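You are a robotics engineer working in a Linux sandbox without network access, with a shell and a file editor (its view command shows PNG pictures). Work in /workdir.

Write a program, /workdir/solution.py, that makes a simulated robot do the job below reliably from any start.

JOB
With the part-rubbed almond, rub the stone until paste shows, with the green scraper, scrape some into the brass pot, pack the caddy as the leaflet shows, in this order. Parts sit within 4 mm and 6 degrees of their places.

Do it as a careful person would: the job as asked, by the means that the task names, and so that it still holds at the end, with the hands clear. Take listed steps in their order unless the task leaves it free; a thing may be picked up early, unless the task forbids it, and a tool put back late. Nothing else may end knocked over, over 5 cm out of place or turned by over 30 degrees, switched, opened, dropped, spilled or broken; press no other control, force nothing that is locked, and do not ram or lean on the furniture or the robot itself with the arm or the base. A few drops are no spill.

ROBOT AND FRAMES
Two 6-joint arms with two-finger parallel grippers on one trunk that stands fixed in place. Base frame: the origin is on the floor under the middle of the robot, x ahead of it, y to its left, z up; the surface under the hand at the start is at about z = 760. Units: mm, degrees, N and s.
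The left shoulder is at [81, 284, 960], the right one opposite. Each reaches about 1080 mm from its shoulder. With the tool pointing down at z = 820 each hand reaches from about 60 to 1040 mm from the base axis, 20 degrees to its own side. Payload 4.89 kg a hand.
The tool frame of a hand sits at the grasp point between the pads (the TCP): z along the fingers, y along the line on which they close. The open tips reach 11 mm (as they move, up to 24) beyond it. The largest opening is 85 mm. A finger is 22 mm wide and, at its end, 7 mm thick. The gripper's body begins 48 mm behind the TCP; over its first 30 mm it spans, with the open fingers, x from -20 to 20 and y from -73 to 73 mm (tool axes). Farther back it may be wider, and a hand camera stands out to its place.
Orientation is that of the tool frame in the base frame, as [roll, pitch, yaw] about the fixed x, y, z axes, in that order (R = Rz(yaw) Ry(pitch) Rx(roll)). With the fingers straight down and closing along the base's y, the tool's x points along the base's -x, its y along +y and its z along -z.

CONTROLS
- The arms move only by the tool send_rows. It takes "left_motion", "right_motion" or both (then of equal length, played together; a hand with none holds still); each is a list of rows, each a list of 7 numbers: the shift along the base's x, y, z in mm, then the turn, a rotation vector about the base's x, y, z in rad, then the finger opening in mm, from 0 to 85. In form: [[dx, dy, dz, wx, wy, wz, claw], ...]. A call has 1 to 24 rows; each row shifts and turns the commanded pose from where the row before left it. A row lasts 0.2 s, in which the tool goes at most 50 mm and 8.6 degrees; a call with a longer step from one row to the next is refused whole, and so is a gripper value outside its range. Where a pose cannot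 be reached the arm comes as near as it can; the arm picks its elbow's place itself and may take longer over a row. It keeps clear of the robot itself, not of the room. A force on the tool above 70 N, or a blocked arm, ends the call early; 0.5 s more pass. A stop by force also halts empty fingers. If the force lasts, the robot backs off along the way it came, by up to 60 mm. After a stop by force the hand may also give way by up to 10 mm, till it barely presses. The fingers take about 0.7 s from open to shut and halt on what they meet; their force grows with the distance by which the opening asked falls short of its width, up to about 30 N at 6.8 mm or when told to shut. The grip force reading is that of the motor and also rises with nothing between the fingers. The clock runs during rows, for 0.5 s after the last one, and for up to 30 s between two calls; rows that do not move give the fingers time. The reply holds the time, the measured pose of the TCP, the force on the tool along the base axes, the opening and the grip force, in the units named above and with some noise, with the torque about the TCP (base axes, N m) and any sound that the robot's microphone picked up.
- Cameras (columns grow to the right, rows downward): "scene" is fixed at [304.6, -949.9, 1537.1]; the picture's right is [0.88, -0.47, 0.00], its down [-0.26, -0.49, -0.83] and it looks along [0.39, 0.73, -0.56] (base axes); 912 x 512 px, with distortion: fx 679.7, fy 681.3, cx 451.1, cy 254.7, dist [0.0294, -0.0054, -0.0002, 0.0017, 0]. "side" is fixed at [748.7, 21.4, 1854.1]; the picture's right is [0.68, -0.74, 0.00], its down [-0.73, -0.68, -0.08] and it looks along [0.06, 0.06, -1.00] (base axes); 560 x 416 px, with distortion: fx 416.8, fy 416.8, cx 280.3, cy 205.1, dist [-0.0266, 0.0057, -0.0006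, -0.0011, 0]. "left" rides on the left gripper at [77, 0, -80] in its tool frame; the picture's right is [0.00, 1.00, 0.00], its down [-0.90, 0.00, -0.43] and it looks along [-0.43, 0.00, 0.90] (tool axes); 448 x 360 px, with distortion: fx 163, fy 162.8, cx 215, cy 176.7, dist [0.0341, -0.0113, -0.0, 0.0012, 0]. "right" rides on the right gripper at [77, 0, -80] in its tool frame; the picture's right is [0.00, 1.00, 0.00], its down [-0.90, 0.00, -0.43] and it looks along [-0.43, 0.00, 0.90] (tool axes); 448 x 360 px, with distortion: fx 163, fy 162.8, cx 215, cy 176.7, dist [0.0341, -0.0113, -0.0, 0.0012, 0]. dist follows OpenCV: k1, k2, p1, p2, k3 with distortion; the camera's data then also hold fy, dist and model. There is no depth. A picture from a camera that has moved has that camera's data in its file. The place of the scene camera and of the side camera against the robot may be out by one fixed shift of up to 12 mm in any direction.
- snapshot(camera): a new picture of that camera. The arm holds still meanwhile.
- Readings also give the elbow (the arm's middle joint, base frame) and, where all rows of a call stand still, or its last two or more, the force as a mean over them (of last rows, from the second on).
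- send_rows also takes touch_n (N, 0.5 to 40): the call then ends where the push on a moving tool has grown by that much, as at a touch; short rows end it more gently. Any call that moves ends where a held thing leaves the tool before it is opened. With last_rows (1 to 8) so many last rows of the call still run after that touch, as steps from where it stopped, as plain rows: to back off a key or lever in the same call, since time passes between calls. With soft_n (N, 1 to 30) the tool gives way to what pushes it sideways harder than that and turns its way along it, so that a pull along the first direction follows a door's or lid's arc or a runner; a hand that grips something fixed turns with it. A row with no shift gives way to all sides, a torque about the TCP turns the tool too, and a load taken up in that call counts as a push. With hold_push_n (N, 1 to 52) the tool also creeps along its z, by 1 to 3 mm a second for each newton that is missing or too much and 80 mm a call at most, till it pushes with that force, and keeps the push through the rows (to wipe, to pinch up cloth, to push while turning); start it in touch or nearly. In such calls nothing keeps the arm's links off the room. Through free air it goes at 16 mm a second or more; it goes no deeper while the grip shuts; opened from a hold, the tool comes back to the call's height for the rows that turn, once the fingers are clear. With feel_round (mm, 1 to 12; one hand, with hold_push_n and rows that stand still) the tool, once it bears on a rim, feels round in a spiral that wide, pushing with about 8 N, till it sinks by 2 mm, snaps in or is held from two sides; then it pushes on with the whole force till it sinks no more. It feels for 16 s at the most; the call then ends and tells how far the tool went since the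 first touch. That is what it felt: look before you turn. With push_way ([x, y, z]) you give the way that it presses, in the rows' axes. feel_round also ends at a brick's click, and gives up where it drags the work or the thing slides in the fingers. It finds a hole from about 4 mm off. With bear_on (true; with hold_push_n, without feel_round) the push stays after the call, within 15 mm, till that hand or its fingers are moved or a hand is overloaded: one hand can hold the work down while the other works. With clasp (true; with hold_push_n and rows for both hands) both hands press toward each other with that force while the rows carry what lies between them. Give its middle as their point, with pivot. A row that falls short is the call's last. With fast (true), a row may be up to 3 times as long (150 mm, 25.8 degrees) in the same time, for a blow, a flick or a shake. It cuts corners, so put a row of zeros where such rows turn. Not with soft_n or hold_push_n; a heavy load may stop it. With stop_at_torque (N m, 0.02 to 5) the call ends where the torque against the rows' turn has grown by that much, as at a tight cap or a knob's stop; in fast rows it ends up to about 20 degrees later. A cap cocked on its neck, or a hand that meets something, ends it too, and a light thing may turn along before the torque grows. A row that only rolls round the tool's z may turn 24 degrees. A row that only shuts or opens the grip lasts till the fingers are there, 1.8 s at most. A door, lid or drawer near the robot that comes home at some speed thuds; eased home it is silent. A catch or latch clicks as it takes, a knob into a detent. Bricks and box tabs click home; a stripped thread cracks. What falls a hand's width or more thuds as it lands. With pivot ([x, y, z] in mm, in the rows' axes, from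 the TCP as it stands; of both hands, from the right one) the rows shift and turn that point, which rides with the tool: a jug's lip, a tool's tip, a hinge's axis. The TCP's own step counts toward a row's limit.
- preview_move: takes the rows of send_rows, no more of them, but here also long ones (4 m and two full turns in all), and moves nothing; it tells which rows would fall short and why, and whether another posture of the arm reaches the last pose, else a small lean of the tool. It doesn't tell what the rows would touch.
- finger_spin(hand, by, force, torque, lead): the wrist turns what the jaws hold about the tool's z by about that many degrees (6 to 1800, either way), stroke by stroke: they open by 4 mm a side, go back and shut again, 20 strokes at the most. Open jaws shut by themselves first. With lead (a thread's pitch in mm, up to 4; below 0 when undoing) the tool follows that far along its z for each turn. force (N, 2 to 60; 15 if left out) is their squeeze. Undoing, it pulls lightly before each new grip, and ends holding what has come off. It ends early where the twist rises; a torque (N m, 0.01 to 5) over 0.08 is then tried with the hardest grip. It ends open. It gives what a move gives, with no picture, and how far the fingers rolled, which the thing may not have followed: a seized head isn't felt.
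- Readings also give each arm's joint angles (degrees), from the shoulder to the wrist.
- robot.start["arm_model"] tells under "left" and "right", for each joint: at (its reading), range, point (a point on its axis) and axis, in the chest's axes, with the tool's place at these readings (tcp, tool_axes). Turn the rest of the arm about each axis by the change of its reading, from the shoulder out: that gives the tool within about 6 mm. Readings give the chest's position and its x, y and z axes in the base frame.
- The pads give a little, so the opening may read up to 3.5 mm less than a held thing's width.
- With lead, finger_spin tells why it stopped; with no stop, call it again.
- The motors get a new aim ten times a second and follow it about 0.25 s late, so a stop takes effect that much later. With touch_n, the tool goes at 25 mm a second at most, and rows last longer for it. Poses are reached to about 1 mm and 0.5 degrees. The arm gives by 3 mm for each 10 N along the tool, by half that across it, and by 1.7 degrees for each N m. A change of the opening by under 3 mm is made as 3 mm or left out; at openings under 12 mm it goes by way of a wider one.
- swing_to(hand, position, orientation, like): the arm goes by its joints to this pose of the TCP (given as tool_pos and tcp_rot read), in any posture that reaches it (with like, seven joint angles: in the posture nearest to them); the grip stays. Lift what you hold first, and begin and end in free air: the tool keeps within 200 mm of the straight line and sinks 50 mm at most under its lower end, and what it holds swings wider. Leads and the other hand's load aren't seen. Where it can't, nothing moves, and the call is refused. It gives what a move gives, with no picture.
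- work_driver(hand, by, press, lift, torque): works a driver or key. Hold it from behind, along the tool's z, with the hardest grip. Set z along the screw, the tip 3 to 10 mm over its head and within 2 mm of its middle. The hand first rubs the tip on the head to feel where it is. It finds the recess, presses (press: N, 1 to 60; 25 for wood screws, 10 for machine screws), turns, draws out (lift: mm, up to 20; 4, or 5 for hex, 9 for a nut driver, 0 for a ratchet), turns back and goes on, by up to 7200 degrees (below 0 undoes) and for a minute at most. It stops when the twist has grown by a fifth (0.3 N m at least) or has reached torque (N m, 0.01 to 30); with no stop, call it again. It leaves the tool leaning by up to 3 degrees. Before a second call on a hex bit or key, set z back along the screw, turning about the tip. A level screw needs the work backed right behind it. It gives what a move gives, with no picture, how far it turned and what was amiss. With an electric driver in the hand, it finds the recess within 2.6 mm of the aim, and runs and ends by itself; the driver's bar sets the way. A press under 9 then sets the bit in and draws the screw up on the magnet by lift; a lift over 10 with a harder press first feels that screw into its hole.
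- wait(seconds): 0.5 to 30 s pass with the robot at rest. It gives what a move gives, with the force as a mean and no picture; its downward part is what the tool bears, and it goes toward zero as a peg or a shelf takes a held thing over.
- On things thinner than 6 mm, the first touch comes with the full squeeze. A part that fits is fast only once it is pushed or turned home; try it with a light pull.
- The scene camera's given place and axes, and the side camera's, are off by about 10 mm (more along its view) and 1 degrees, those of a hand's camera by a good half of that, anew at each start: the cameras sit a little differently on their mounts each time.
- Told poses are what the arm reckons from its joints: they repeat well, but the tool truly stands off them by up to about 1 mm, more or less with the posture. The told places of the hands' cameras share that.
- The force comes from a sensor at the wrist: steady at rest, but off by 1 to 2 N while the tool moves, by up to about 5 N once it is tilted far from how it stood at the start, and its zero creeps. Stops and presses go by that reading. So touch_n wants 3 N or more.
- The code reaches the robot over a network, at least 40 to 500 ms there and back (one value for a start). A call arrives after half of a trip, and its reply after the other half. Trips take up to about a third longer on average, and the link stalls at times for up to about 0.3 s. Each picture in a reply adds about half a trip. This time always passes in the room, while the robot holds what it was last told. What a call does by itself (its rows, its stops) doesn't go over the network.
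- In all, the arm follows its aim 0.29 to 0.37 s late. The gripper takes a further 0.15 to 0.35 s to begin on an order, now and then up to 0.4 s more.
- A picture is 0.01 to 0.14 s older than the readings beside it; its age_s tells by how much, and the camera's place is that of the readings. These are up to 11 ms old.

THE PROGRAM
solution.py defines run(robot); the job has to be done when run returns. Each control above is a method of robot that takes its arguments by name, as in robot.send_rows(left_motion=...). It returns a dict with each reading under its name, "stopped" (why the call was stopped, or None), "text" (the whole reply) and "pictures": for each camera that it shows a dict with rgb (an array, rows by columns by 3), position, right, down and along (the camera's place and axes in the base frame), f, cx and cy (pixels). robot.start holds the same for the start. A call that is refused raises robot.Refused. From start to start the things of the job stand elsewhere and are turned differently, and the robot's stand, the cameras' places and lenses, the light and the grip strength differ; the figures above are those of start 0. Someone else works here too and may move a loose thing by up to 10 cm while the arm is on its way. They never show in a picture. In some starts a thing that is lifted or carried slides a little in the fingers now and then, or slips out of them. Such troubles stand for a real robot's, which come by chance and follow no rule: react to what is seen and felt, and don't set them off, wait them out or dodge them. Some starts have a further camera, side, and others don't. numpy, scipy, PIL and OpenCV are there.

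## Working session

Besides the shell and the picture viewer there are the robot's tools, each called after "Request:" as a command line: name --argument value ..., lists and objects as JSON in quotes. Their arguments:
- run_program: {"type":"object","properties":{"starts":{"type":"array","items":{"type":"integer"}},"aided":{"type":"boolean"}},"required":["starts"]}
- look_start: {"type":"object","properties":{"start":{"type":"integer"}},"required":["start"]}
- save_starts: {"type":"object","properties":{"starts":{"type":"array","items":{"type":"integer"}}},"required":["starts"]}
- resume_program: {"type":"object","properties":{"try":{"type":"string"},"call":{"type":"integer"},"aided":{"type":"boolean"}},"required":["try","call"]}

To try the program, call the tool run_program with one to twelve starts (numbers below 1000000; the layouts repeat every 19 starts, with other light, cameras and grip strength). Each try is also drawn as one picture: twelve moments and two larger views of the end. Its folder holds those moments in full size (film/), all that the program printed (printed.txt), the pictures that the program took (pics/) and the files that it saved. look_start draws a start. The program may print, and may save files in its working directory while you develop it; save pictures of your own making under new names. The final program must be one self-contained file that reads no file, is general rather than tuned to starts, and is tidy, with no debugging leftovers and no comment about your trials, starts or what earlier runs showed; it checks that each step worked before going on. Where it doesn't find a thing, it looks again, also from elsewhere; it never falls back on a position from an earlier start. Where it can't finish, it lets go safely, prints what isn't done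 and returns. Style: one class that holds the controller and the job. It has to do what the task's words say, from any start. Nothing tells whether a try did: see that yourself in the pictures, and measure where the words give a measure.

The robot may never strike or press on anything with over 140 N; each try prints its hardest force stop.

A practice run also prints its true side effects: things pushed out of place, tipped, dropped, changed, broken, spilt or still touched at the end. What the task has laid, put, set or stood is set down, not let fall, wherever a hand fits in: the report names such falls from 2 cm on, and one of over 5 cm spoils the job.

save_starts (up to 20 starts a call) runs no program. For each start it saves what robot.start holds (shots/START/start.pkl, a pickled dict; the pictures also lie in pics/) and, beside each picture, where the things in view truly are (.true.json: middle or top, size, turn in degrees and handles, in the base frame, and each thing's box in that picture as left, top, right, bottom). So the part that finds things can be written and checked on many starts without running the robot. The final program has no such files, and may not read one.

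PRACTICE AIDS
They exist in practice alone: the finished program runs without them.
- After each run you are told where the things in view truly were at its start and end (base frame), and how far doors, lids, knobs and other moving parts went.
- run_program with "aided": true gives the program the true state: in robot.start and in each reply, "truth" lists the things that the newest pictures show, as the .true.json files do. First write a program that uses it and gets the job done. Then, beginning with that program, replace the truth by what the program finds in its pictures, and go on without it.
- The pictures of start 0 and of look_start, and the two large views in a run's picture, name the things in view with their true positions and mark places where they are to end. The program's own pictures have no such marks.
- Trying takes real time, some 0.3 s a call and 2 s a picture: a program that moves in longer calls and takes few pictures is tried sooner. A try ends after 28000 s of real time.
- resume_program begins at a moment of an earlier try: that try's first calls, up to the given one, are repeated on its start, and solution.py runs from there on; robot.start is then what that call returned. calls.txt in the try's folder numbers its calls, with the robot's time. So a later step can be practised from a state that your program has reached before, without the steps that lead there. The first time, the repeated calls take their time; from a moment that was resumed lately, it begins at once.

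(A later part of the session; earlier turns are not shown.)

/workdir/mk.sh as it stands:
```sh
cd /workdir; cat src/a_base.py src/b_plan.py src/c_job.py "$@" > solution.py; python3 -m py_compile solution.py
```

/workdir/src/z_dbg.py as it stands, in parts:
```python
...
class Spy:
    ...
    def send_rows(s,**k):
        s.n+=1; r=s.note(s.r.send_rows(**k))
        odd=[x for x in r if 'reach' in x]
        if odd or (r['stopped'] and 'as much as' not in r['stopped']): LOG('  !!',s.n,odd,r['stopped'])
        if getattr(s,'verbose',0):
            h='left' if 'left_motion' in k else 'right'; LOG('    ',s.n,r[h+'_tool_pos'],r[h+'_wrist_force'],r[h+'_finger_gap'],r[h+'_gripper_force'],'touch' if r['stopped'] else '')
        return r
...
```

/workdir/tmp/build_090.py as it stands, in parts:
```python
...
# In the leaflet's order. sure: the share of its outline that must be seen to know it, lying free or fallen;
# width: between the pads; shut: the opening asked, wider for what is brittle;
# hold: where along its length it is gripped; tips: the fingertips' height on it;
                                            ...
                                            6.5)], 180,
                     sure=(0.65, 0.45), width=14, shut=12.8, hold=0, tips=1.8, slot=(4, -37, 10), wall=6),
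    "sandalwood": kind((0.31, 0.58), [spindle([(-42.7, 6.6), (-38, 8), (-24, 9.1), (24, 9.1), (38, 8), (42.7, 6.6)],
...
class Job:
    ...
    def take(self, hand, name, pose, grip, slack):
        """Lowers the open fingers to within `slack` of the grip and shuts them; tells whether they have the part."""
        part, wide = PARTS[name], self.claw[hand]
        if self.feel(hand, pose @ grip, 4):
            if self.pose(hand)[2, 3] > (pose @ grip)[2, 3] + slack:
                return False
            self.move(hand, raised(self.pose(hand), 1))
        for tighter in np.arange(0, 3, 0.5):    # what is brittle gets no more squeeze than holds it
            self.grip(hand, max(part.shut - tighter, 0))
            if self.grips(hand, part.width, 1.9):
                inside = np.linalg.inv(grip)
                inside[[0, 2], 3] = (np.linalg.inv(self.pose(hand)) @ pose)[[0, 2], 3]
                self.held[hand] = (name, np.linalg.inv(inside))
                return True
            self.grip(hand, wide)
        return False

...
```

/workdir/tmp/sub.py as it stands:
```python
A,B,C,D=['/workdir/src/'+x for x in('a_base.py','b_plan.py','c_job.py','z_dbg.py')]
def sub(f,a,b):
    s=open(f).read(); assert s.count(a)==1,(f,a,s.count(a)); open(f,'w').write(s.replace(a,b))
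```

Request:
resume_program --try "runs/091_start3008" --call 294 --aided true

```text
start 3008: the program ran to its end; ended at 695 s after 5 calls; force stops 0; side effects: turmeric broken; picture: runs/092_start3008/film.png
truly, at the start (base frame, mm): part-rubbed almond middle [886.0, -241.0, 779.0], turned 152.0 degrees; rubbing stone middle [887.0, -227.0, 769.0], turned -86.0 degrees; green scraper middle [631.0, -20.0, 767.0], turned -6.0 degrees; brass pot middle [791.0, -370.0, 773.0], turned -94.0 degrees; teak caddy middle [604.0, -221.0, 769.0], turned -60.0 degrees; face-pack spatula middle [614.0, -547.0, 764.0], turned 13.0 degrees; sandalwood stick middle [644.0, 42.0, 768.0], turned -158.0 degrees; turmeric root middle [692.0, 118.0, 767.0], turned -23.0 degrees; nutmeg middle [660.0, 177.0, 769.0], turned -11.0 degrees; pot lid middle [628.0, -462.0, 773.0], turned -88.0 degrees; almond middle [790.0, 132.0, 764.0], turned 26.0 degrees; almond middle [775.0, -14.0, 764.0], turned -54.0 degrees; almond middle [814.0, 48.0, 768.0], turned 101.0 degrees; wide steel bowl middle [829.0, 43.0, 776.0], turned -94.0 degrees; almond middle [833.0, 59.0, 768.0], turned 76.0 degrees; almond middle [829.0, 29.0, 768.0], turned -74.0 degrees
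truly, at the end (base frame, mm): part-rubbed almond middle [877.0, -261.0, 779.0], turned 155.0 degrees; rubbing stone middle [889.0, -228.0, 769.0], turned -86.0 degrees; green scraper middle [628.0, -21.0, 767.0], turned -7.0 degrees; brass pot middle [670.0, -307.0, 783.0], turned -88.0 degrees; teak caddy middle [604.0, -220.0, 769.0], turned -60.0 degrees; face-pack spatula middle [614.0, -547.0, 764.0], turned 13.0 degrees; sandalwood stick middle [644.0, 42.0, 768.0], turned -158.0 degrees; turmeric root middle [692.0, 117.0, 767.0], turned -23.0 degrees; nutmeg middle [649.0, -240.0, 779.0], turned -62.0 degrees; pot lid middle [670.0, -307.0, 803.0], turned -88.0 degrees; almond middle [790.0, 132.0, 764.0], turned 26.0 degrees; almond middle [814.0, 48.0, 768.0], turned 101.0 degrees; almond middle [833.0, 59.0, 768.0], turned 76.0 degrees; almond middle [775.0, -14.0, 764.0], turned -54.0 degrees; wide steel bowl middle [829.0, 43.0, 776.0], turned -94.0 degrees; almond middle [829.0, 29.0, 768.0], turned -74.0 degrees
{'stopped': None, 'clock': 689.5, 'right_tool_pos': [691.0, 118.1, 786.3], 'right_tcp_rot': [-179.5, -0.1, 156.7], 'right_wrist_force': [0.3, 0.3, 0.5], 'right_torque': [-0.05, 0.05, -0.01], 'right_finger_gap': 27.9, 'right_gripper_force': 0.0, 'right_joint angles': [31.2, 58.1, 0.0, 55.4, 113.0, 90.2, 54.6], 'right_elbow': [364.8, -227.0, 1185.0], "right joints allow a turn about the tool's z of": [120.0, -230.0]}
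11.2/33.7/1.4 [0.5, 0.4, 0.3]
12.7/0.1/2.5
12.7/0.2/3.6
12.7/0.1/4.8
12.7/0.2/5.5!stopped in row 1 (right hand): the held thing left the tool; the commanded pose is now the measured one
```

```bash
cd /workdir; cat > solution.py <<'E'
import numpy as np, time
def run(robot):
    t=[robot.start['clock']]; rg=np.random.default_rng(2); log=open('log.txt','w')
    def one(o):
        r=robot.send_rows(right_motion=[[0,0,0,0,0,0,float(o)]]); d=r['clock']-t[0]; t[0]=r['clock']
        return r['right_finger_gap'],r['right_gripper_force'],d
    for name,pre,N in (('open-close',[32],50),('close-close',[45,28],25)):
        print('\n',name,file=log)
        for i in range(N):
            for o in pre: g=one(o)[0]
            time.sleep(rg.uniform(0,0.1))
            s=one(12.8); print('%.1f>%.1f/%.1f/%.1f'%(g,*s),end=' ',file=log,flush=True)
            if s[0]<13: return
E
```

```text
(no output)
```

Request:
resume_program --try "runs/091_start3008" --call 294 --aided true

```text
start 3008: the program ran to its end; ended at 696 s after 4 calls; force stops 0; side effects: turmeric broken; picture: runs/093_start3008/film.png
truly, at the start (base frame, mm): part-rubbed almond middle [886.0, -241.0, 779.0], turned 152.0 degrees; rubbing stone middle [887.0, -227.0, 769.0], turned -86.0 degrees; green scraper middle [631.0, -20.0, 767.0], turned -6.0 degrees; brass pot middle [791.0, -370.0, 773.0], turned -94.0 degrees; teak caddy middle [604.0, -221.0, 769.0], turned -60.0 degrees; face-pack spatula middle [614.0, -547.0, 764.0], turned 13.0 degrees; sandalwood stick middle [644.0, 42.0, 768.0], turned -158.0 degrees; turmeric root middle [692.0, 118.0, 767.0], turned -23.0 degrees; nutmeg middle [660.0, 177.0, 769.0], turned -11.0 degrees; pot lid middle [628.0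, -462.0, 773.0], turned -88.0 degrees; almond middle [790.0, 132.0, 764.0], turned 26.0 degrees; almond middle [775.0, -14.0, 764.0], turned -54.0 degrees; almond middle [814.0, 48.0, 768.0], turned 101.0 degrees; wide steel bowl middle [829.0, 43.0, 776.0], turned -94.0 degrees; almond middle [833.0, 59.0, 768.0], turned 76.0 degrees; almond middle [829.0, 29.0, 768.0], turned -74.0 degrees
truly, at the end (base frame, mm): part-rubbed almond middle [877.0, -261.0, 779.0], turned 155.0 degrees; rubbing stone middle [889.0, -228.0, 769.0], turned -86.0 degrees; green scraper middle [628.0, -21.0, 767.0], turned -7.0 degrees; teak caddy middle [604.0, -220.0, 769.0], turned -60.0 degrees; face-pack spatula middle [614.0, -547.0, 764.0], turned 13.0 degrees; sandalwood stick middle [644.0, 42.0, 768.0], turned -158.0 degrees; turmeric root middle [692.0, 117.0, 767.0], turned -23.0 degrees; nutmeg middle [649.0, -240.0, 779.0], turned -62.0 degrees; pot lid middle [670.0, -307.0, 803.0], turned -88.0 degrees; almond middle [790.0, 132.0, 764.0], turned 26.0 degrees; almond middle [814.0, 48.0, 768.0], turned 101.0 degrees; left table drawer middle [664.0, 94.0, 645.0], slid to 0.0 (shut 0.0, open 300.0); almond middle [833.0, 59.0, 768.0], turned 76.0 degrees; almond middle [775.0, -14.0, 764.0], turned -54.0 degrees; wide steel bowl middle [829.0, 43.0, 776.0], turned -94.0 degrees; almond middle [829.0, 29.0, 768.0], turned -74.0 degrees
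truly, parts that move: left table drawer slides from 0 (shut) to 300 (open) mm: 0 at the start, 0 to 0 on the way, 0 at the end
```

```bash
cd /workdir; cat runs/093_start3008/log.txt
```

```text
 open-close
31.9>16.0/0.1/2.2 31.5>12.7/0.1/1.4 
```

```bash
cd /workdir; cat > tmp/x94.py <<'E'
import numpy as np, time
def run(robot):
    t=[robot.start['clock']]; rg=np.random.default_rng(2); log=open('log.txt','w')
    def rows(x):
        r=robot.send_rows(right_motion=[[float(v) for v in y] for y in x]); d=r['clock']-t[0]; t[0]=r['clock']
        return r['right_finger_gap'],r['right_gripper_force'],d
    def one(o): return rows([[0,0,0,0,0,0,o]])
    ac=np.array([np.sin(np.radians(23)),np.cos(np.radians(23))]); at=np.zeros(2)
    for seq,N in SEQS:
        print('\n',seq,file=log)
        for i in range(N):
            s=[one(o) for o in seq]
            print('%.1f>%.1f/%.1f%s'%(s[0][0],*s[-1][:2],'!' if s[-1][2]>1.95 else ''),end=' ',file=log,flush=True)
            if s[-1][0]<13.2 or s[-1][1]>20 or s[-1][0]>15.3: return
            one(28)
            new=np.array([(-1)**i*rg.uniform(0,1.5),np.radians(rg.uniform(-3,3))]); d=new-at; at=new
            rows([[*(d[0]*ac),0,0,0,d[1],28]]); time.sleep(rg.uniform(0,0.1))
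E
(cat tmp/x94.py; echo "SEQS=[((16,12.8),50),((12.8,),50)]") > solution.py
```

```text
(no output)
```

Request:
resume_program --try "runs/091_start3008" --call 294

```text
start 3008: the program ran to its end; ended at 698 s after 6 calls; force stops 0; side effects: turmeric broken; picture: runs/094_start3008/film.png
truly, at the start (base frame, mm): part-rubbed almond middle [886.0, -241.0, 779.0], turned 152.0 degrees; rubbing stone middle [887.0, -227.0, 769.0], turned -86.0 degrees; green scraper middle [631.0, -20.0, 767.0], turned -6.0 degrees; brass pot middle [791.0, -370.0, 773.0], turned -94.0 degrees; teak caddy middle [604.0, -221.0, 769.0], turned -60.0 degrees; face-pack spatula middle [614.0, -547.0, 764.0], turned 13.0 degrees; sandalwood stick middle [644.0, 42.0, 768.0], turned -158.0 degrees; turmeric root middle [692.0, 118.0, 767.0], turned -23.0 degrees; nutmeg middle [660.0, 177.0, 769.0], turned -11.0 degrees; pot lid middle [628.0, -462.0, 773.0], turned -88.0 degrees; almond middle [790.0, 132.0, 764.0], turned 26.0 degrees; almond middle [775.0, -14.0, 764.0], turned -54.0 degrees; almond middle [814.0, 48.0, 768.0], turned 101.0 degrees; wide steel bowl middle [829.0, 43.0, 776.0], turned -94.0 degrees; almond middle [833.0, 59.0, 768.0], turned 76.0 degrees; almond middle [829.0, 29.0, 768.0], turned -74.0 degrees
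truly, at the end (base frame, mm): part-rubbed almond middle [877.0, -261.0, 779.0], turned 155.0 degrees; rubbing stone middle [889.0, -228.0, 769.0], turned -86.0 degrees; green scraper middle [628.0, -21.0, 767.0], turned -7.0 degrees; brass pot middle [670.0, -307.0, 783.0], turned -88.0 degrees; teak caddy middle [604.0, -220.0, 769.0], turned -60.0 degrees; face-pack spatula middle [614.0, -547.0, 764.0], turned 13.0 degrees; sandalwood stick middle [644.0, 42.0, 768.0], turned -158.0 degrees; turmeric root middle [692.0, 118.0, 767.0], turned -24.0 degrees; nutmeg middle [649.0, -240.0, 779.0], turned -62.0 degrees; pot lid middle [670.0, -307.0, 803.0], turned -88.0 degrees; almond middle [790.0, 132.0, 764.0], turned 26.0 degrees; almond middle [814.0, 48.0, 768.0], turned 101.0 degrees; left table drawer middle [664.0, 94.0, 645.0], slid to 0.0 (shut 0.0, open 300.0); almond middle [833.0, 59.0, 768.0], turned 76.0 degrees; almond middle [775.0, -14.0, 764.0], turned -54.0 degrees; wide steel bowl middle [829.0, 43.0, 776.0], turned -94.0 degrees
truly, parts that move: left table drawer slides from 0 (shut) to 300 (open) mm: 0 at the start, 0 to 0 on the way, 0 at the end
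```

```bash
cd /workdir; cat $(ls -d runs/09*_start3008 | tail -1)/log.txt; (cat tmp/x94.py; echo "SEQS=[((13.4,),40),((16.6,13.4),40)]") > solution.py
```

```text
 (16, 12.8)
16.0>14.8/0.1 16.0>12.7/0.1 
```

Request:
resume_program --try "runs/091_start3008" --call 294

```text
start 3008: the program ran to its end; ended at 845 s after 126 calls; force stops 0; side effects: turmeric broken; picture: runs/095_start3008/film.png
truly, at the start (base frame, mm): part-rubbed almond middle [886.0, -241.0, 779.0], turned 152.0 degrees; rubbing stone middle [887.0, -227.0, 769.0], turned -86.0 degrees; green scraper middle [631.0, -20.0, 767.0], turned -6.0 degrees; brass pot middle [791.0, -370.0, 773.0], turned -94.0 degrees; teak caddy middle [604.0, -221.0, 769.0], turned -60.0 degrees; face-pack spatula middle [614.0, -547.0, 764.0], turned 13.0 degrees; sandalwood stick middle [644.0, 42.0, 768.0], turned -158.0 degrees; turmeric root middle [692.0, 118.0, 767.0], turned -23.0 degrees; nutmeg middle [660.0, 177.0, 769.0], turned -11.0 degrees; pot lid middle [628.0, -462.0, 773.0], turned -88.0 degrees; almond middle [790.0, 132.0, 764.0], turned 26.0 degrees; almond middle [775.0, -14.0, 764.0], turned -54.0 degrees; almond middle [814.0, 48.0, 768.0], turned 101.0 degrees; wide steel bowl middle [829.0, 43.0, 776.0], turned -94.0 degrees; almond middle [833.0, 59.0, 768.0], turned 76.0 degrees; almond middle [829.0, 29.0, 768.0], turned -74.0 degrees
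truly, at the end (base frame, mm): part-rubbed almond middle [877.0, -261.0, 779.0], turned 155.0 degrees; rubbing stone middle [889.0, -228.0, 769.0], turned -86.0 degrees; green scraper middle [628.0, -21.0, 767.0], turned -7.0 degrees; brass pot middle [670.0, -307.0, 783.0], turned -88.0 degrees; teak caddy middle [604.0, -220.0, 769.0], turned -60.0 degrees; face-pack spatula middle [614.0, -547.0, 764.0], turned 13.0 degrees; sandalwood stick middle [644.0, 42.0, 768.0], turned -158.0 degrees; turmeric root middle [694.0, 117.0, 767.0], turned -25.0 degrees; nutmeg middle [649.0, -240.0, 779.0], turned -62.0 degrees; pot lid middle [670.0, -307.0, 803.0], turned -88.0 degrees; almond middle [790.0, 132.0, 764.0], turned 26.0 degrees; almond middle [814.0, 48.0, 768.0], turned 101.0 degrees; left table drawer middle [664.0, 94.0, 645.0], slid to 0.0 (shut 0.0, open 300.0); almond middle [833.0, 59.0, 768.0], turned 76.0 degrees; almond middle [775.0, -14.0, 764.0], turned -54.0 degrees; wide steel bowl middle [829.0, 43.0, 776.0], turned -94.0 degrees
truly, parts that move: left table drawer slides from 0 (shut) to 300 (open) mm: 0 at the start, 0 to 0 on the way, 0 at the end
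```

```bash
cd /workdir; cat $(ls -d runs/09*_start3008 | tail -1)/log.txt; sh mk.sh
```

```text
 (13.4,)
14.1>14.1/3.3 14.4>14.4/1.7 14.1>14.1/2.8 14.4>14.4/2.0 14.1>14.1/2.6 14.4>14.4/1.7 14.4>14.4/2.7 14.4>14.4/1.4 14.4>14.4/3.0 14.4>14.4/1.8 14.4>14.4/2.8 14.4>14.4/1.2 14.4>14.4/2.4 14.4>14.4/1.1 14.4>14.4/2.9 14.4>14.4/1.4 14.4>14.4/2.6 14.4>14.4/1.2 14.4>14.4/2.3 14.4>14.4/1.7 14.4>14.4/3.3 14.4>14.4/1.4 14.4>14.4/2.9 14.4>14.4/1.5 14.4>14.4/3.0 14.4>14.4/1.3 14.4>14.4/2.7 14.4>14.4/1.1 14.4>14.4/3.0 14.4>14.4/1.0 14.4>14.4/3.2 14.4>14.4/1.2 14.4>14.4/2.7 14.4>14.4/1.7 14.4>14.4/2.5 14.4>14.4/1.3 14.4>14.4/2.8 14.4>14.4/1.7 14.4>14.4/3.2 14.4>14.4/1.6 
 (16.6, 13.4)
16.0>14.4/2.8 16.7>17.3/0.1 
```

```bash
cd /workdir; cat > tmp/x96.py <<'E'
import numpy as np, time
def run(robot):
    t=[robot.start['clock']]; rg=np.random.default_rng(SEED); log=open('log.txt','w')
    def rows(x):
        r=robot.send_rows(right_motion=[[float(v) for v in y] for y in x]); d=r['clock']-t[0]; t[0]=r['clock']
        return r['right_finger_gap'],r['right_gripper_force'],d
    def one(o): return rows([[0,0,0,0,0,0,x] for x in np.atleast_1d(o)])
    ac=np.array([np.sin(np.radians(23)),np.cos(np.radians(23))]); at=np.zeros(2)
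    for seq,N in SEQS:
        print('\n',seq,file=log)
        for i in range(N):
            for o in seq:
                s=one(o)
                print('%.1f/%.1f%s'%(*s[:2],'!' if s[2]>1.95 else ''),end=' ',file=log,flush=True)
                if s[0]<13.2 or s[1]>14 or s[0]>15.3: return
                one(28)
            print('|',end=' ',file=log)
            new=np.array([(-1)**i*rg.uniform(0,1.5),np.radians(rg.uniform(-3,3))]); d=new-at; at=new
            time.sleep(rg.uniform(6,8)); rows([[*(d[0]*ac),0,0,0,d[1],28]])
E
(cat tmp/x96.py; echo "SEED=1;SEQS=[((14.2,13.7,13.2,12.7),16),((12.8,),30)]") > solution.py
```

```text
(no output)
```

Request:
resume_program --try "runs/091_start3008" --call 294

```text
start 3008: the program ran to its end; ended at 966 s after 133 calls; force stops 0; side effects: turmeric broken; picture: runs/096_start3008/film.png
truly, at the start (base frame, mm): part-rubbed almond middle [886.0, -241.0, 779.0], turned 152.0 degrees; rubbing stone middle [887.0, -227.0, 769.0], turned -86.0 degrees; green scraper middle [631.0, -20.0, 767.0], turned -6.0 degrees; brass pot middle [791.0, -370.0, 773.0], turned -94.0 degrees; teak caddy middle [604.0, -221.0, 769.0], turned -60.0 degrees; face-pack spatula middle [614.0, -547.0, 764.0], turned 13.0 degrees; sandalwood stick middle [644.0, 42.0, 768.0], turned -158.0 degrees; turmeric root middle [692.0, 118.0, 767.0], turned -23.0 degrees; nutmeg middle [660.0, 177.0, 769.0], turned -11.0 degrees; pot lid middle [628.0, -462.0, 773.0], turned -88.0 degrees; almond middle [790.0, 132.0, 764.0], turned 26.0 degrees; almond middle [775.0, -14.0, 764.0], turned -54.0 degrees; almond middle [814.0, 48.0, 768.0], turned 101.0 degrees; wide steel bowl middle [829.0, 43.0, 776.0], turned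 -94.0 degrees; almond middle [833.0, 59.0, 768.0], turned 76.0 degrees; almond middle [829.0, 29.0, 768.0], turned -74.0 degrees
truly, at the end (base frame, mm): part-rubbed almond middle [877.0, -261.0, 779.0], turned 155.0 degrees; rubbing stone middle [889.0, -228.0, 769.0], turned -86.0 degrees; green scraper middle [628.0, -21.0, 767.0], turned -7.0 degrees; brass pot middle [670.0, -307.0, 783.0], turned -88.0 degrees; teak caddy middle [604.0, -220.0, 769.0], turned -60.0 degrees; face-pack spatula middle [614.0, -547.0, 764.0], turned 13.0 degrees; sandalwood stick middle [644.0, 42.0, 768.0], turned -158.0 degrees; turmeric root middle [693.0, 117.0, 767.0], turned -22.0 degrees; nutmeg middle [649.0, -240.0, 779.0], turned -62.0 degrees; pot lid middle [670.0, -307.0, 803.0], turned -88.0 degrees; almond middle [790.0, 132.0, 764.0], turned 26.0 degrees; almond middle [814.0, 48.0, 768.0], turned 101.0 degrees; left table drawer middle [664.0, 94.0, 645.0], slid to 0.0 (shut 0.0, open 300.0); almond middle [833.0, 59.0, 768.0], turned 76.0 degrees; almond middle [775.0, -14.0, 764.0], turned -54.0 degrees; wide steel bowl middle [829.0, 43.0, 776.0], turned -94.0 degrees
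truly, parts that move: left table drawer slides from 0 (shut) to 300 (open) mm: 0 at the start, 0 to 0 on the way, 0 at the end
```

```bash
cd /workdir; cat $(ls -d runs/09*_start3008 | tail -1)/log.txt; sh mk.sh
```

```text
 (14.2, 13.7, 13.2, 12.7)
14.4/1.3 14.4/1.8 14.1/3.4 14.1/4.0 | 14.4/0.8 14.4/2.1 14.1/3.1 14.1/3.2 | 14.4/0.0 14.4/1.5 14.1/2.4 14.1/3.2 | 14.4/0.3 14.4/2.2 14.1/2.7 14.1/3.6 | 14.4/0.2 14.4/1.9 14.1/2.7 14.1/3.2 | 14.4/0.1 14.4/2.1 14.4/2.8 14.1/3.2 | 14.4/0.1 14.4/1.6 14.1/2.6 14.1/3.2 | 14.4/0.0 14.4/1.8 14.4/2.7 14.1/3.9 | 14.4/0.0 14.4/1.5 14.1/2.8 14.1/4.0 | 14.4/0.1 14.4/1.6 14.1/3.3 14.1/3.4 | 14.4/0.1 14.4/1.4 14.1/2.8 14.1/3.8 | 14.4/0.1 14.4/1.6 14.1/2.2 14.1/2.9 | 14.4/0.2 14.4/1.4 14.4/2.8 14.1/2.9 | 14.8/0.4 14.4/1.8 14.4/2.8 14.1/3.1 | 14.8/0.1 14.4/1.5 14.4/3.0 13.7/18.6 
```

```bash
cd /workdir; cat > tmp/x97.py <<'E'
import numpy as np, time
def run(robot):
    t=[robot.start['clock']]; log=open('log.txt','w')
    def rows(x):
        r=robot.send_rows(right_motion=[[float(v) for v in y] for y in x]); d=r['clock']-t[0]; t[0]=r['clock']
        return r['right_finger_gap'],r['right_gripper_force'],d,r['right_tool_pos'][2],r['right_wrist_force'][2]
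    def one(o): return rows([[0,0,0,0,0,0,x] for x in np.atleast_1d(o)])
    for dz,seq,N in SEQS:
        print('\n',dz,seq,rows([[0,0,dz,0,0,0,28]])[3] if dz else '',file=log)
        for i in range(N):
            for o in seq: s=one(o)
            print('%.1f/%.1f%s'%(*s[:2],'!' if s[2]>1.95 else ''),end=' ',file=log,flush=True)
            if s[0]<13.2 or s[1]>14 or s[0]>15.3 or s[1]<0.3: print(s,file=log); return
            one(28)
        print(s[3:],file=log)
E
(cat tmp/x97.py; echo "SEQS=[(2,(16,12.8),25),(-1,(16,12.8),12),(-1,(16,12.8),12),(-1,(16,12.8),12),(-1,(16,12.8),12)]") > solution.py
```

```text
(no output)
```

Request:
resume_program --try "runs/091_start3008" --call 294

```text
start 3008: the program ran to its end; ended at 693 s after 3 calls; force stops 0; side effects: turmeric is still touched; picture: runs/097_start3008/film.png
truly, at the start (base frame, mm): part-rubbed almond middle [886.0, -241.0, 779.0], turned 152.0 degrees; rubbing stone middle [887.0, -227.0, 769.0], turned -86.0 degrees; green scraper middle [631.0, -20.0, 767.0], turned -6.0 degrees; brass pot middle [791.0, -370.0, 773.0], turned -94.0 degrees; teak caddy middle [604.0, -221.0, 769.0], turned -60.0 degrees; face-pack spatula middle [614.0, -547.0, 764.0], turned 13.0 degrees; sandalwood stick middle [644.0, 42.0, 768.0], turned -158.0 degrees; turmeric root middle [692.0, 118.0, 767.0], turned -23.0 degrees; nutmeg middle [660.0, 177.0, 769.0], turned -11.0 degrees; pot lid middle [628.0, -462.0, 773.0], turned -88.0 degrees; almond middle [790.0, 132.0, 764.0], turned 26.0 degrees; almond middle [775.0, -14.0, 764.0], turned -54.0 degrees; almond middle [814.0, 48.0, 768.0], turned 101.0 degrees; wide steel bowl middle [829.0, 43.0, 776.0], turned -94.0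 degrees; almond middle [833.0, 59.0, 768.0], turned 76.0 degrees; almond middle [829.0, 29.0, 768.0], turned -74.0 degrees
truly, at the end (base frame, mm): part-rubbed almond middle [877.0, -261.0, 779.0], turned 155.0 degrees; rubbing stone middle [889.0, -228.0, 769.0], turned -86.0 degrees; green scraper middle [628.0, -21.0, 767.0], turned -7.0 degrees; teak caddy middle [604.0, -220.0, 769.0], turned -60.0 degrees; face-pack spatula middle [614.0, -547.0, 764.0], turned 13.0 degrees; sandalwood stick middle [644.0, 42.0, 768.0], turned -158.0 degrees; turmeric root middle [693.0, 117.0, 767.0], turned -24.0 degrees; nutmeg middle [649.0, -240.0, 779.0], turned -62.0 degrees; pot lid middle [670.0, -307.0, 803.0], turned -88.0 degrees; almond middle [790.0, 132.0, 764.0], turned 26.0 degrees; almond middle [814.0, 48.0, 768.0], turned 101.0 degrees; left table drawer middle [664.0, 94.0, 645.0], slid to 0.0 (shut 0.0, open 300.0); almond middle [833.0, 59.0, 768.0], turned 76.0 degrees; almond middle [775.0, -14.0, 764.0], turned -54.0 degrees; wide steel bowl middle [829.0, 43.0, 776.0], turned -94.0 degrees; almond middle [829.0, 29.0, 768.0], turned -74.0 degrees
truly, parts that move: left table drawer slides from 0 (shut) to 300 (open) mm: 0 at the start, 0 to 0 on the way, 0 at the end
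```

```bash
cd /workdir; cat $(ls -d runs/09*_start3008 | tail -1)/log.txt; sh mk.sh
```

```text
 2 (16, 12.8) 788.2
8.4/20.2 (8.4, 20.2, 1.5, 792.6, 8.9)
```

```bash
cd /workdir; (cat tmp/x97.py; echo "SEQS=[(-1.3,(16,12.8),25),(-1,(16,12.8),20),(-1,(16,12.8),15),(-1,(16,12.8),10)]"; cat <<'E'
_run=run
def run(robot):
    _run(robot)
    robot.send_rows(right_motion=[[0,0,0,0,0,0,28]]); robot.send_rows(right_motion=[[0,0,3,0,0,0,28]])
    for _ in range(12):
        r=robot.send_rows(right_motion=[[0,0,-0.7,0,0,0,28]]+[[0,0,0,0,0,0,28]]*3); print(r['right_tool_pos'][2],r['right_wrist_force'][2],end=' | ')
        if r['right_wrist_force'][2]>8: break
E
) > solution.py
```

```text
(no output)
```

Request:
resume_program --try "runs/091_start3008" --call 294

```text
start 3008: the program ran to its end; ended at 713 s after 16 calls; force stops 0; side effects: turmeric broken; picture: runs/098_start3008/film.png
truly, at the start (base frame, mm): part-rubbed almond middle [886.0, -241.0, 779.0], turned 152.0 degrees; rubbing stone middle [887.0, -227.0, 769.0], turned -86.0 degrees; green scraper middle [631.0, -20.0, 767.0], turned -6.0 degrees; brass pot middle [791.0, -370.0, 773.0], turned -94.0 degrees; teak caddy middle [604.0, -221.0, 769.0], turned -60.0 degrees; face-pack spatula middle [614.0, -547.0, 764.0], turned 13.0 degrees; sandalwood stick middle [644.0, 42.0, 768.0], turned -158.0 degrees; turmeric root middle [692.0, 118.0, 767.0], turned -23.0 degrees; nutmeg middle [660.0, 177.0, 769.0], turned -11.0 degrees; pot lid middle [628.0, -462.0, 773.0], turned -88.0 degrees; almond middle [790.0, 132.0, 764.0], turned 26.0 degrees; almond middle [775.0, -14.0, 764.0], turned -54.0 degrees; almond middle [814.0, 48.0, 768.0], turned 101.0 degrees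; wide steel bowl middle [829.0, 43.0, 776.0], turned -94.0 degrees; almond middle [833.0, 59.0, 768.0], turned 76.0 degrees; almond middle [829.0, 29.0, 768.0], turned -74.0 degrees
truly, at the end (base frame, mm): part-rubbed almond middle [877.0, -261.0, 779.0], turned 155.0 degrees; rubbing stone middle [889.0, -228.0, 769.0], turned -86.0 degrees; green scraper middle [628.0, -21.0, 767.0], turned -7.0 degrees; brass pot middle [670.0, -307.0, 783.0], turned -88.0 degrees; teak caddy middle [604.0, -220.0, 769.0], turned -60.0 degrees; face-pack spatula middle [614.0, -547.0, 764.0], turned 13.0 degrees; sandalwood stick middle [644.0, 42.0, 768.0], turned -158.0 degrees; turmeric root middle [692.0, 117.0, 767.0], turned -23.0 degrees; nutmeg middle [649.0, -240.0, 779.0], turned -62.0 degrees; pot lid middle [670.0, -307.0, 803.0], turned -88.0 degrees; almond middle [790.0, 132.0, 764.0], turned 26.0 degrees; left table drawer middle [664.0, 94.0, 645.0], slid to 0.0 (shut 0.0, open 300.0); almond middle [814.0, 48.0, 768.0], turned 101.0 degrees; almond middle [833.0, 59.0, 768.0], turned 76.0 degrees; almond middle [775.0, -14.0, 764.0], turned -54.0 degrees; wide steel bowl middle [829.0, 43.0, 776.0], turned -94.0 degrees
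truly, parts that move: left table drawer slides from 0 (shut) to 300 (open) mm: 0 at the start, 0 to 0 on the way, 0 at the end
787.6 0.3 | 786.4 0.5 | 785.6 0.2 | 784.4 0.4 | 784.5 0.4 | 783.9 1.6 | 783.9 3.2 | 784.0 4.6 | 784.0 4.7 | 783.9 6.2 | 783.7 8.1 |
```

```bash
cd /workdir; cat $(ls -d runs/09*_start3008 | tail -1)/log.txt; sh mk.sh; grep -n "def plan_grip" -A32 src/b_plan.py
```

```text
 -1.3 (16, 12.8) 784.4
15.6/0.2 (15.6, 0.2, 1.5, 784.6, 0.1)
27:def plan_grip(name, pose, goal=None, hands=tuple(SIDE), headings=(0, 180)):
28-    """The hand and grip, as upright and easy as can be, that reach a part and its goal; or None."""
29-    part, options = PARTS[name], []
30-    ends = [pose] if goal is None else [pose, goal if part.period else frame(pose[:3, :3], goal[:3, 3])]
31-    for lean in (0, 8, -8, 16, -16, 24, -24):
32-        tips = (part.hold, 0, part.tips + 11 * abs(np.sin(np.radians(lean))))
33-        for hand in hands:
34-            for heading in headings if part.period else range(0, 360, 15):
35-                grip = tool_pose(tips, heading + part.skew, lean, (0, 0, tip_length(part.width)))
36-                poses = [raised(end @ grip, height) for end in ends for height in (0, 70)]
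37-                if reaches(hand, *poses):
38-                    twist = max(abs(heading_and_tilt(hand, each)[0]) for each in poses)
39-                    options.append((-stretch(hand, poses) - 0.5 * twist - 40 * abs(lean), hand, grip))
40-    return best(options)
41-
42-
43-def plan_scraper_grip(pose):
44-    """The scraper is held with its blade under the camera, by the hand on the pot's side if that reaches it."""
45-    hand = "right" if plan_grip("scraper", pose, None, ("right",)) else "left"
46-    return plan_grip("scraper", pose, None, (hand,), (180,))
47-
48-
49-def press_pose(stone, edge, place, side):
50-    """The pose that sets the fingertips near the stone's edge at the bearing `place`, the hand leaning to `side`."""
51-    near = edge[np.abs(wrap(bearing(edge.T) - place)) < 15]
52-    radius = np.linalg.norm(near, axis=1).min() if len(near) > 2 else 50
53-    return tool_pose(stone[:3, 3] + (min(radius, 59) - 11) * way(place), side + 180, 44, FINGERTIP)
54-
55-
56-def plan_hold(hand, stone, edge, obstacles):
57-    """The room that is left, and the pose in which this hand holds the stone down farthest from the obstacles.
58-    Spare room is spent on holding nearer the middle, where the plate turns less easily."""
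59-    options = []
```

```bash
cd /workdir; (cat tmp/x96.py; echo "SEED=2;SEQS=[((13.9,13.5),1),((12.8,),25)]") > solution.py
```

```text
(no output)
```

Request:
resume_program --try "runs/091_start3008" --call 294

```text
start 3008: the program ran to its end; ended at 971 s after 80 calls; force stops 0; side effects: none; picture: runs/099_start3008/film.png
truly, at the start (base frame, mm): part-rubbed almond middle [886.0, -241.0, 779.0], turned 152.0 degrees; rubbing stone middle [887.0, -227.0, 769.0], turned -86.0 degrees; green scraper middle [631.0, -20.0, 767.0], turned -6.0 degrees; brass pot middle [791.0, -370.0, 773.0], turned -94.0 degrees; teak caddy middle [604.0, -221.0, 769.0], turned -60.0 degrees; face-pack spatula middle [614.0, -547.0, 764.0], turned 13.0 degrees; sandalwood stick middle [644.0, 42.0, 768.0], turned -158.0 degrees; turmeric root middle [692.0, 118.0, 767.0], turned -23.0 degrees; nutmeg middle [660.0, 177.0, 769.0], turned -11.0 degrees; pot lid middle [628.0, -462.0, 773.0], turned -88.0 degrees; almond middle [790.0, 132.0, 764.0], turned 26.0 degrees; almond middle [775.0, -14.0, 764.0], turned -54.0 degrees; almond middle [814.0, 48.0, 768.0], turned 101.0 degrees; wide steel bowl middle [829.0, 43.0, 776.0], turned -94.0 degrees; almond middle [833.0, 59.0, 768.0], turned 76.0 degrees; almond middle [829.0, 29.0, 768.0], turned -74.0 degrees
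truly, at the end (base frame, mm): part-rubbed almond middle [877.0, -261.0, 779.0], turned 155.0 degrees; rubbing stone middle [889.0, -228.0, 769.0], turned -86.0 degrees; green scraper middle [628.0, -21.0, 767.0], turned -7.0 degrees; teak caddy middle [604.0, -220.0, 769.0], turned -60.0 degrees; face-pack spatula middle [614.0, -547.0, 764.0], turned 13.0 degrees; sandalwood stick middle [644.0, 42.0, 768.0], turned -158.0 degrees; turmeric root middle [691.0, 117.0, 767.0], turned -23.0 degrees; nutmeg middle [649.0, -240.0, 779.0], turned -62.0 degrees; pot lid middle [670.0, -307.0, 803.0], turned -88.0 degrees; almond middle [790.0, 132.0, 764.0], turned 26.0 degrees; almond middle [814.0, 48.0, 768.0], turned 101.0 degrees; left table drawer middle [664.0, 94.0, 645.0], slid to 0.0 (shut 0.0, open 300.0); almond middle [833.0, 59.0, 768.0], turned 76.0 degrees; almond middle [775.0, -14.0, 764.0], turned -54.0 degrees; wide steel bowl middle [829.0, 43.0, 776.0], turned -94.0 degrees; almond middle [829.0, 29.0, 768.0], turned -74.0 degrees
truly, parts that move: left table drawer slides from 0 (shut) to 300 (open) mm: 0 at the start, 0 to 0 on the way, 0 at the end
```

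```bash
cd /workdir; cat $(ls -d runs/*_start3008 | tail -1)/log.txt; (cat tmp/x96.py; echo "SEED=3;SEQS=[((13.7,),50),((13.4,),50),((13.1,),50)]") > solution.py
```

```text
 (13.9, 13.5)
14.4/1.3 14.4/1.8 | 
 (12.8,)
14.1/3.5 | 14.1/4.2 | 14.1/4.2 | 14.1/3.9 | 14.1/3.6 | 14.1/4.0 | 14.1/4.0 | 14.1/3.8 | 14.1/3.4 | 14.1/4.0 | 14.1/3.7 | 14.1/3.6 | 14.1/4.3 | 14.1/4.1 | 14.1/3.9 | 14.1/4.3 | 14.1/3.9 | 14.1/4.0 | 14.1/4.2 | 14.1/4.5 | 14.1/4.6 | 14.1/3.7 | 14.1/4.5 | 14.1/4.2 | 14.1/4.7 | 
```

Request:
resume_program --try "runs/091_start3008" --call 294

```text
start 3008: the program ran to its end; ended at 1564 s after 247 calls; force stops 0; side effects: turmeric broken; picture: runs/100_start3008/film.png
truly, at the start (base frame, mm): part-rubbed almond middle [886.0, -241.0, 779.0], turned 152.0 degrees; rubbing stone middle [887.0, -227.0, 769.0], turned -86.0 degrees; green scraper middle [631.0, -20.0, 767.0], turned -6.0 degrees; brass pot middle [791.0, -370.0, 773.0], turned -94.0 degrees; teak caddy middle [604.0, -221.0, 769.0], turned -60.0 degrees; face-pack spatula middle [614.0, -547.0, 764.0], turned 13.0 degrees; sandalwood stick middle [644.0, 42.0, 768.0], turned -158.0 degrees; turmeric root middle [692.0, 118.0, 767.0], turned -23.0 degrees; nutmeg middle [660.0, 177.0, 769.0], turned -11.0 degrees; pot lid middle [628.0, -462.0, 773.0], turned -88.0 degrees; almond middle [790.0, 132.0, 764.0], turned 26.0 degrees; almond middle [775.0, -14.0, 764.0], turned -54.0 degrees; almond middle [814.0, 48.0, 768.0], turned 101.0 degrees; wide steel bowl middle [829.0, 43.0, 776.0], turned -94.0 degrees; almond middle [833.0, 59.0, 768.0], turned 76.0 degrees; almond middle [829.0, 29.0, 768.0], turned -74.0 degrees
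truly, at the end (base frame, mm): part-rubbed almond middle [877.0, -261.0, 779.0], turned 155.0 degrees; rubbing stone middle [889.0, -228.0, 769.0], turned -86.0 degrees; green scraper middle [628.0, -21.0, 767.0], turned -7.0 degrees; brass pot middle [670.0, -307.0, 783.0], turned -88.0 degrees; teak caddy middle [604.0, -220.0, 769.0], turned -60.0 degrees; face-pack spatula middle [614.0, -547.0, 764.0], turned 13.0 degrees; sandalwood stick middle [644.0, 42.0, 768.0], turned -158.0 degrees; turmeric root middle [702.0, 113.0, 767.0], turned -21.0 degrees; nutmeg middle [649.0, -240.0, 779.0], turned -62.0 degrees; pot lid middle [670.0, -307.0, 803.0], turned -88.0 degrees; almond middle [790.0, 132.0, 764.0], turned 26.0 degrees; almond middle [814.0, 48.0, 768.0], turned 101.0 degrees; left table drawer middle [664.0, 94.0, 645.0], slid to 0.0 (shut 0.0, open 300.0); almond middle [833.0, 59.0, 768.0], turned 76.0 degrees; almond middle [775.0, -14.0, 764.0], turned -54.0 degrees; wide steel bowl middle [829.0, 43.0, 776.0], turned -94.0 degrees
truly, parts that move: left table drawer slides from 0 (shut) to 300 (open) mm: 0 at the start, 0 to 0 on the way, 0 at the end
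```

```bash
cd /workdir; cat $(ls -d runs/*_start3008 | tail -1)/log.txt | tr -d '|' | tr -s ' '; sh mk.sh
```

```text
 (13.7,)
14.4/1.3 14.4/2.6 14.4/0.8 14.4/1.4 14.4/2.2 14.4/1.4 14.4/0.2 14.4/2.2 14.4/1.4 14.4/0.7 14.4/2.1 14.4/1.2 14.4/0.7 14.4/2.2 14.4/1.2 14.4/0.7 14.4/1.9 14.4/1.1 14.4/0.9 14.4/2.1 14.4/1.1 14.4/0.4 14.4/2.3 14.4/1.2 14.4/0.5 14.4/2.3 14.4/0.8 14.4/2.7 14.4/1.2 14.4/1.3 14.4/2.6 14.4/1.1 14.4/0.6 14.4/2.7 14.4/0.8 14.4/2.8 14.4/1.0 14.4/0.5 14.4/1.8 14.4/1.1 14.4/2.3 14.4/1.5 14.4/1.1 14.4/2.7 14.4/1.2 14.4/2.7 14.4/2.0 14.4/2.7 14.4/1.4 14.4/0.7 
 (13.4,)
14.4/2.2 14.4/1.1 14.4/2.4 14.4/1.3 14.4/2.5 14.4/1.2 14.1/2.5 14.4/0.9 14.4/2.8 14.4/1.8 14.4/2.4 14.4/1.3 14.4/2.5 14.4/1.1 14.4/2.4 14.4/1.3 14.4/2.3 14.4/1.6 14.4/2.0 14.1/5.3 14.4/2.4 14.4/1.2 14.4/2.4 14.4/1.8 14.1/3.1 14.4/0.9 14.4/2.7 14.4/1.5 14.4/3.2 14.4/1.7 14.4/2.5 15.2/0.1! 13.1/0.1 
```

```bash
cd /workdir/tmp; cat > e101.py <<'E'
from sub import *
sub(C,'for tighter in np.arange(0, 3, 0.5):    # what is brittle gets no more squeeze than holds it','for tighter in np.arange(0, 4, 0.6):    # what is brittle gets no more squeeze than holds it')
sub(A,'width=14, shut=12.8,','width=14, shut=13.9,')
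sub(A,'shut: the opening asked, wider for what is brittle;','shut: the opening asked first, wider for what is brittle;')
E
python3 e101.py; cd ..; sh mk.sh; cp solution.py tmp/build_101.py; diff tmp/build_090.py solution.py
```

```text
182c182
< # width: between the pads; shut: the opening asked, wider for what is brittle;
---
> # width: between the pads; shut: the opening asked first, wider for what is brittle;
194c194
<                      sure=(0.65, 0.45), width=14, shut=12.8, hold=0, tips=1.8, slot=(4, -37, 10), wall=6),
---
>                      sure=(0.65, 0.45), width=14, shut=13.9, hold=0, tips=1.8, slot=(4, -37, 10), wall=6),
1112c1112
<         for tighter in np.arange(0, 3, 0.5):    # what is brittle gets no more squeeze than holds it
---
>         for tighter in np.arange(0, 4, 0.6):    # what is brittle gets no more squeeze than holds it
```

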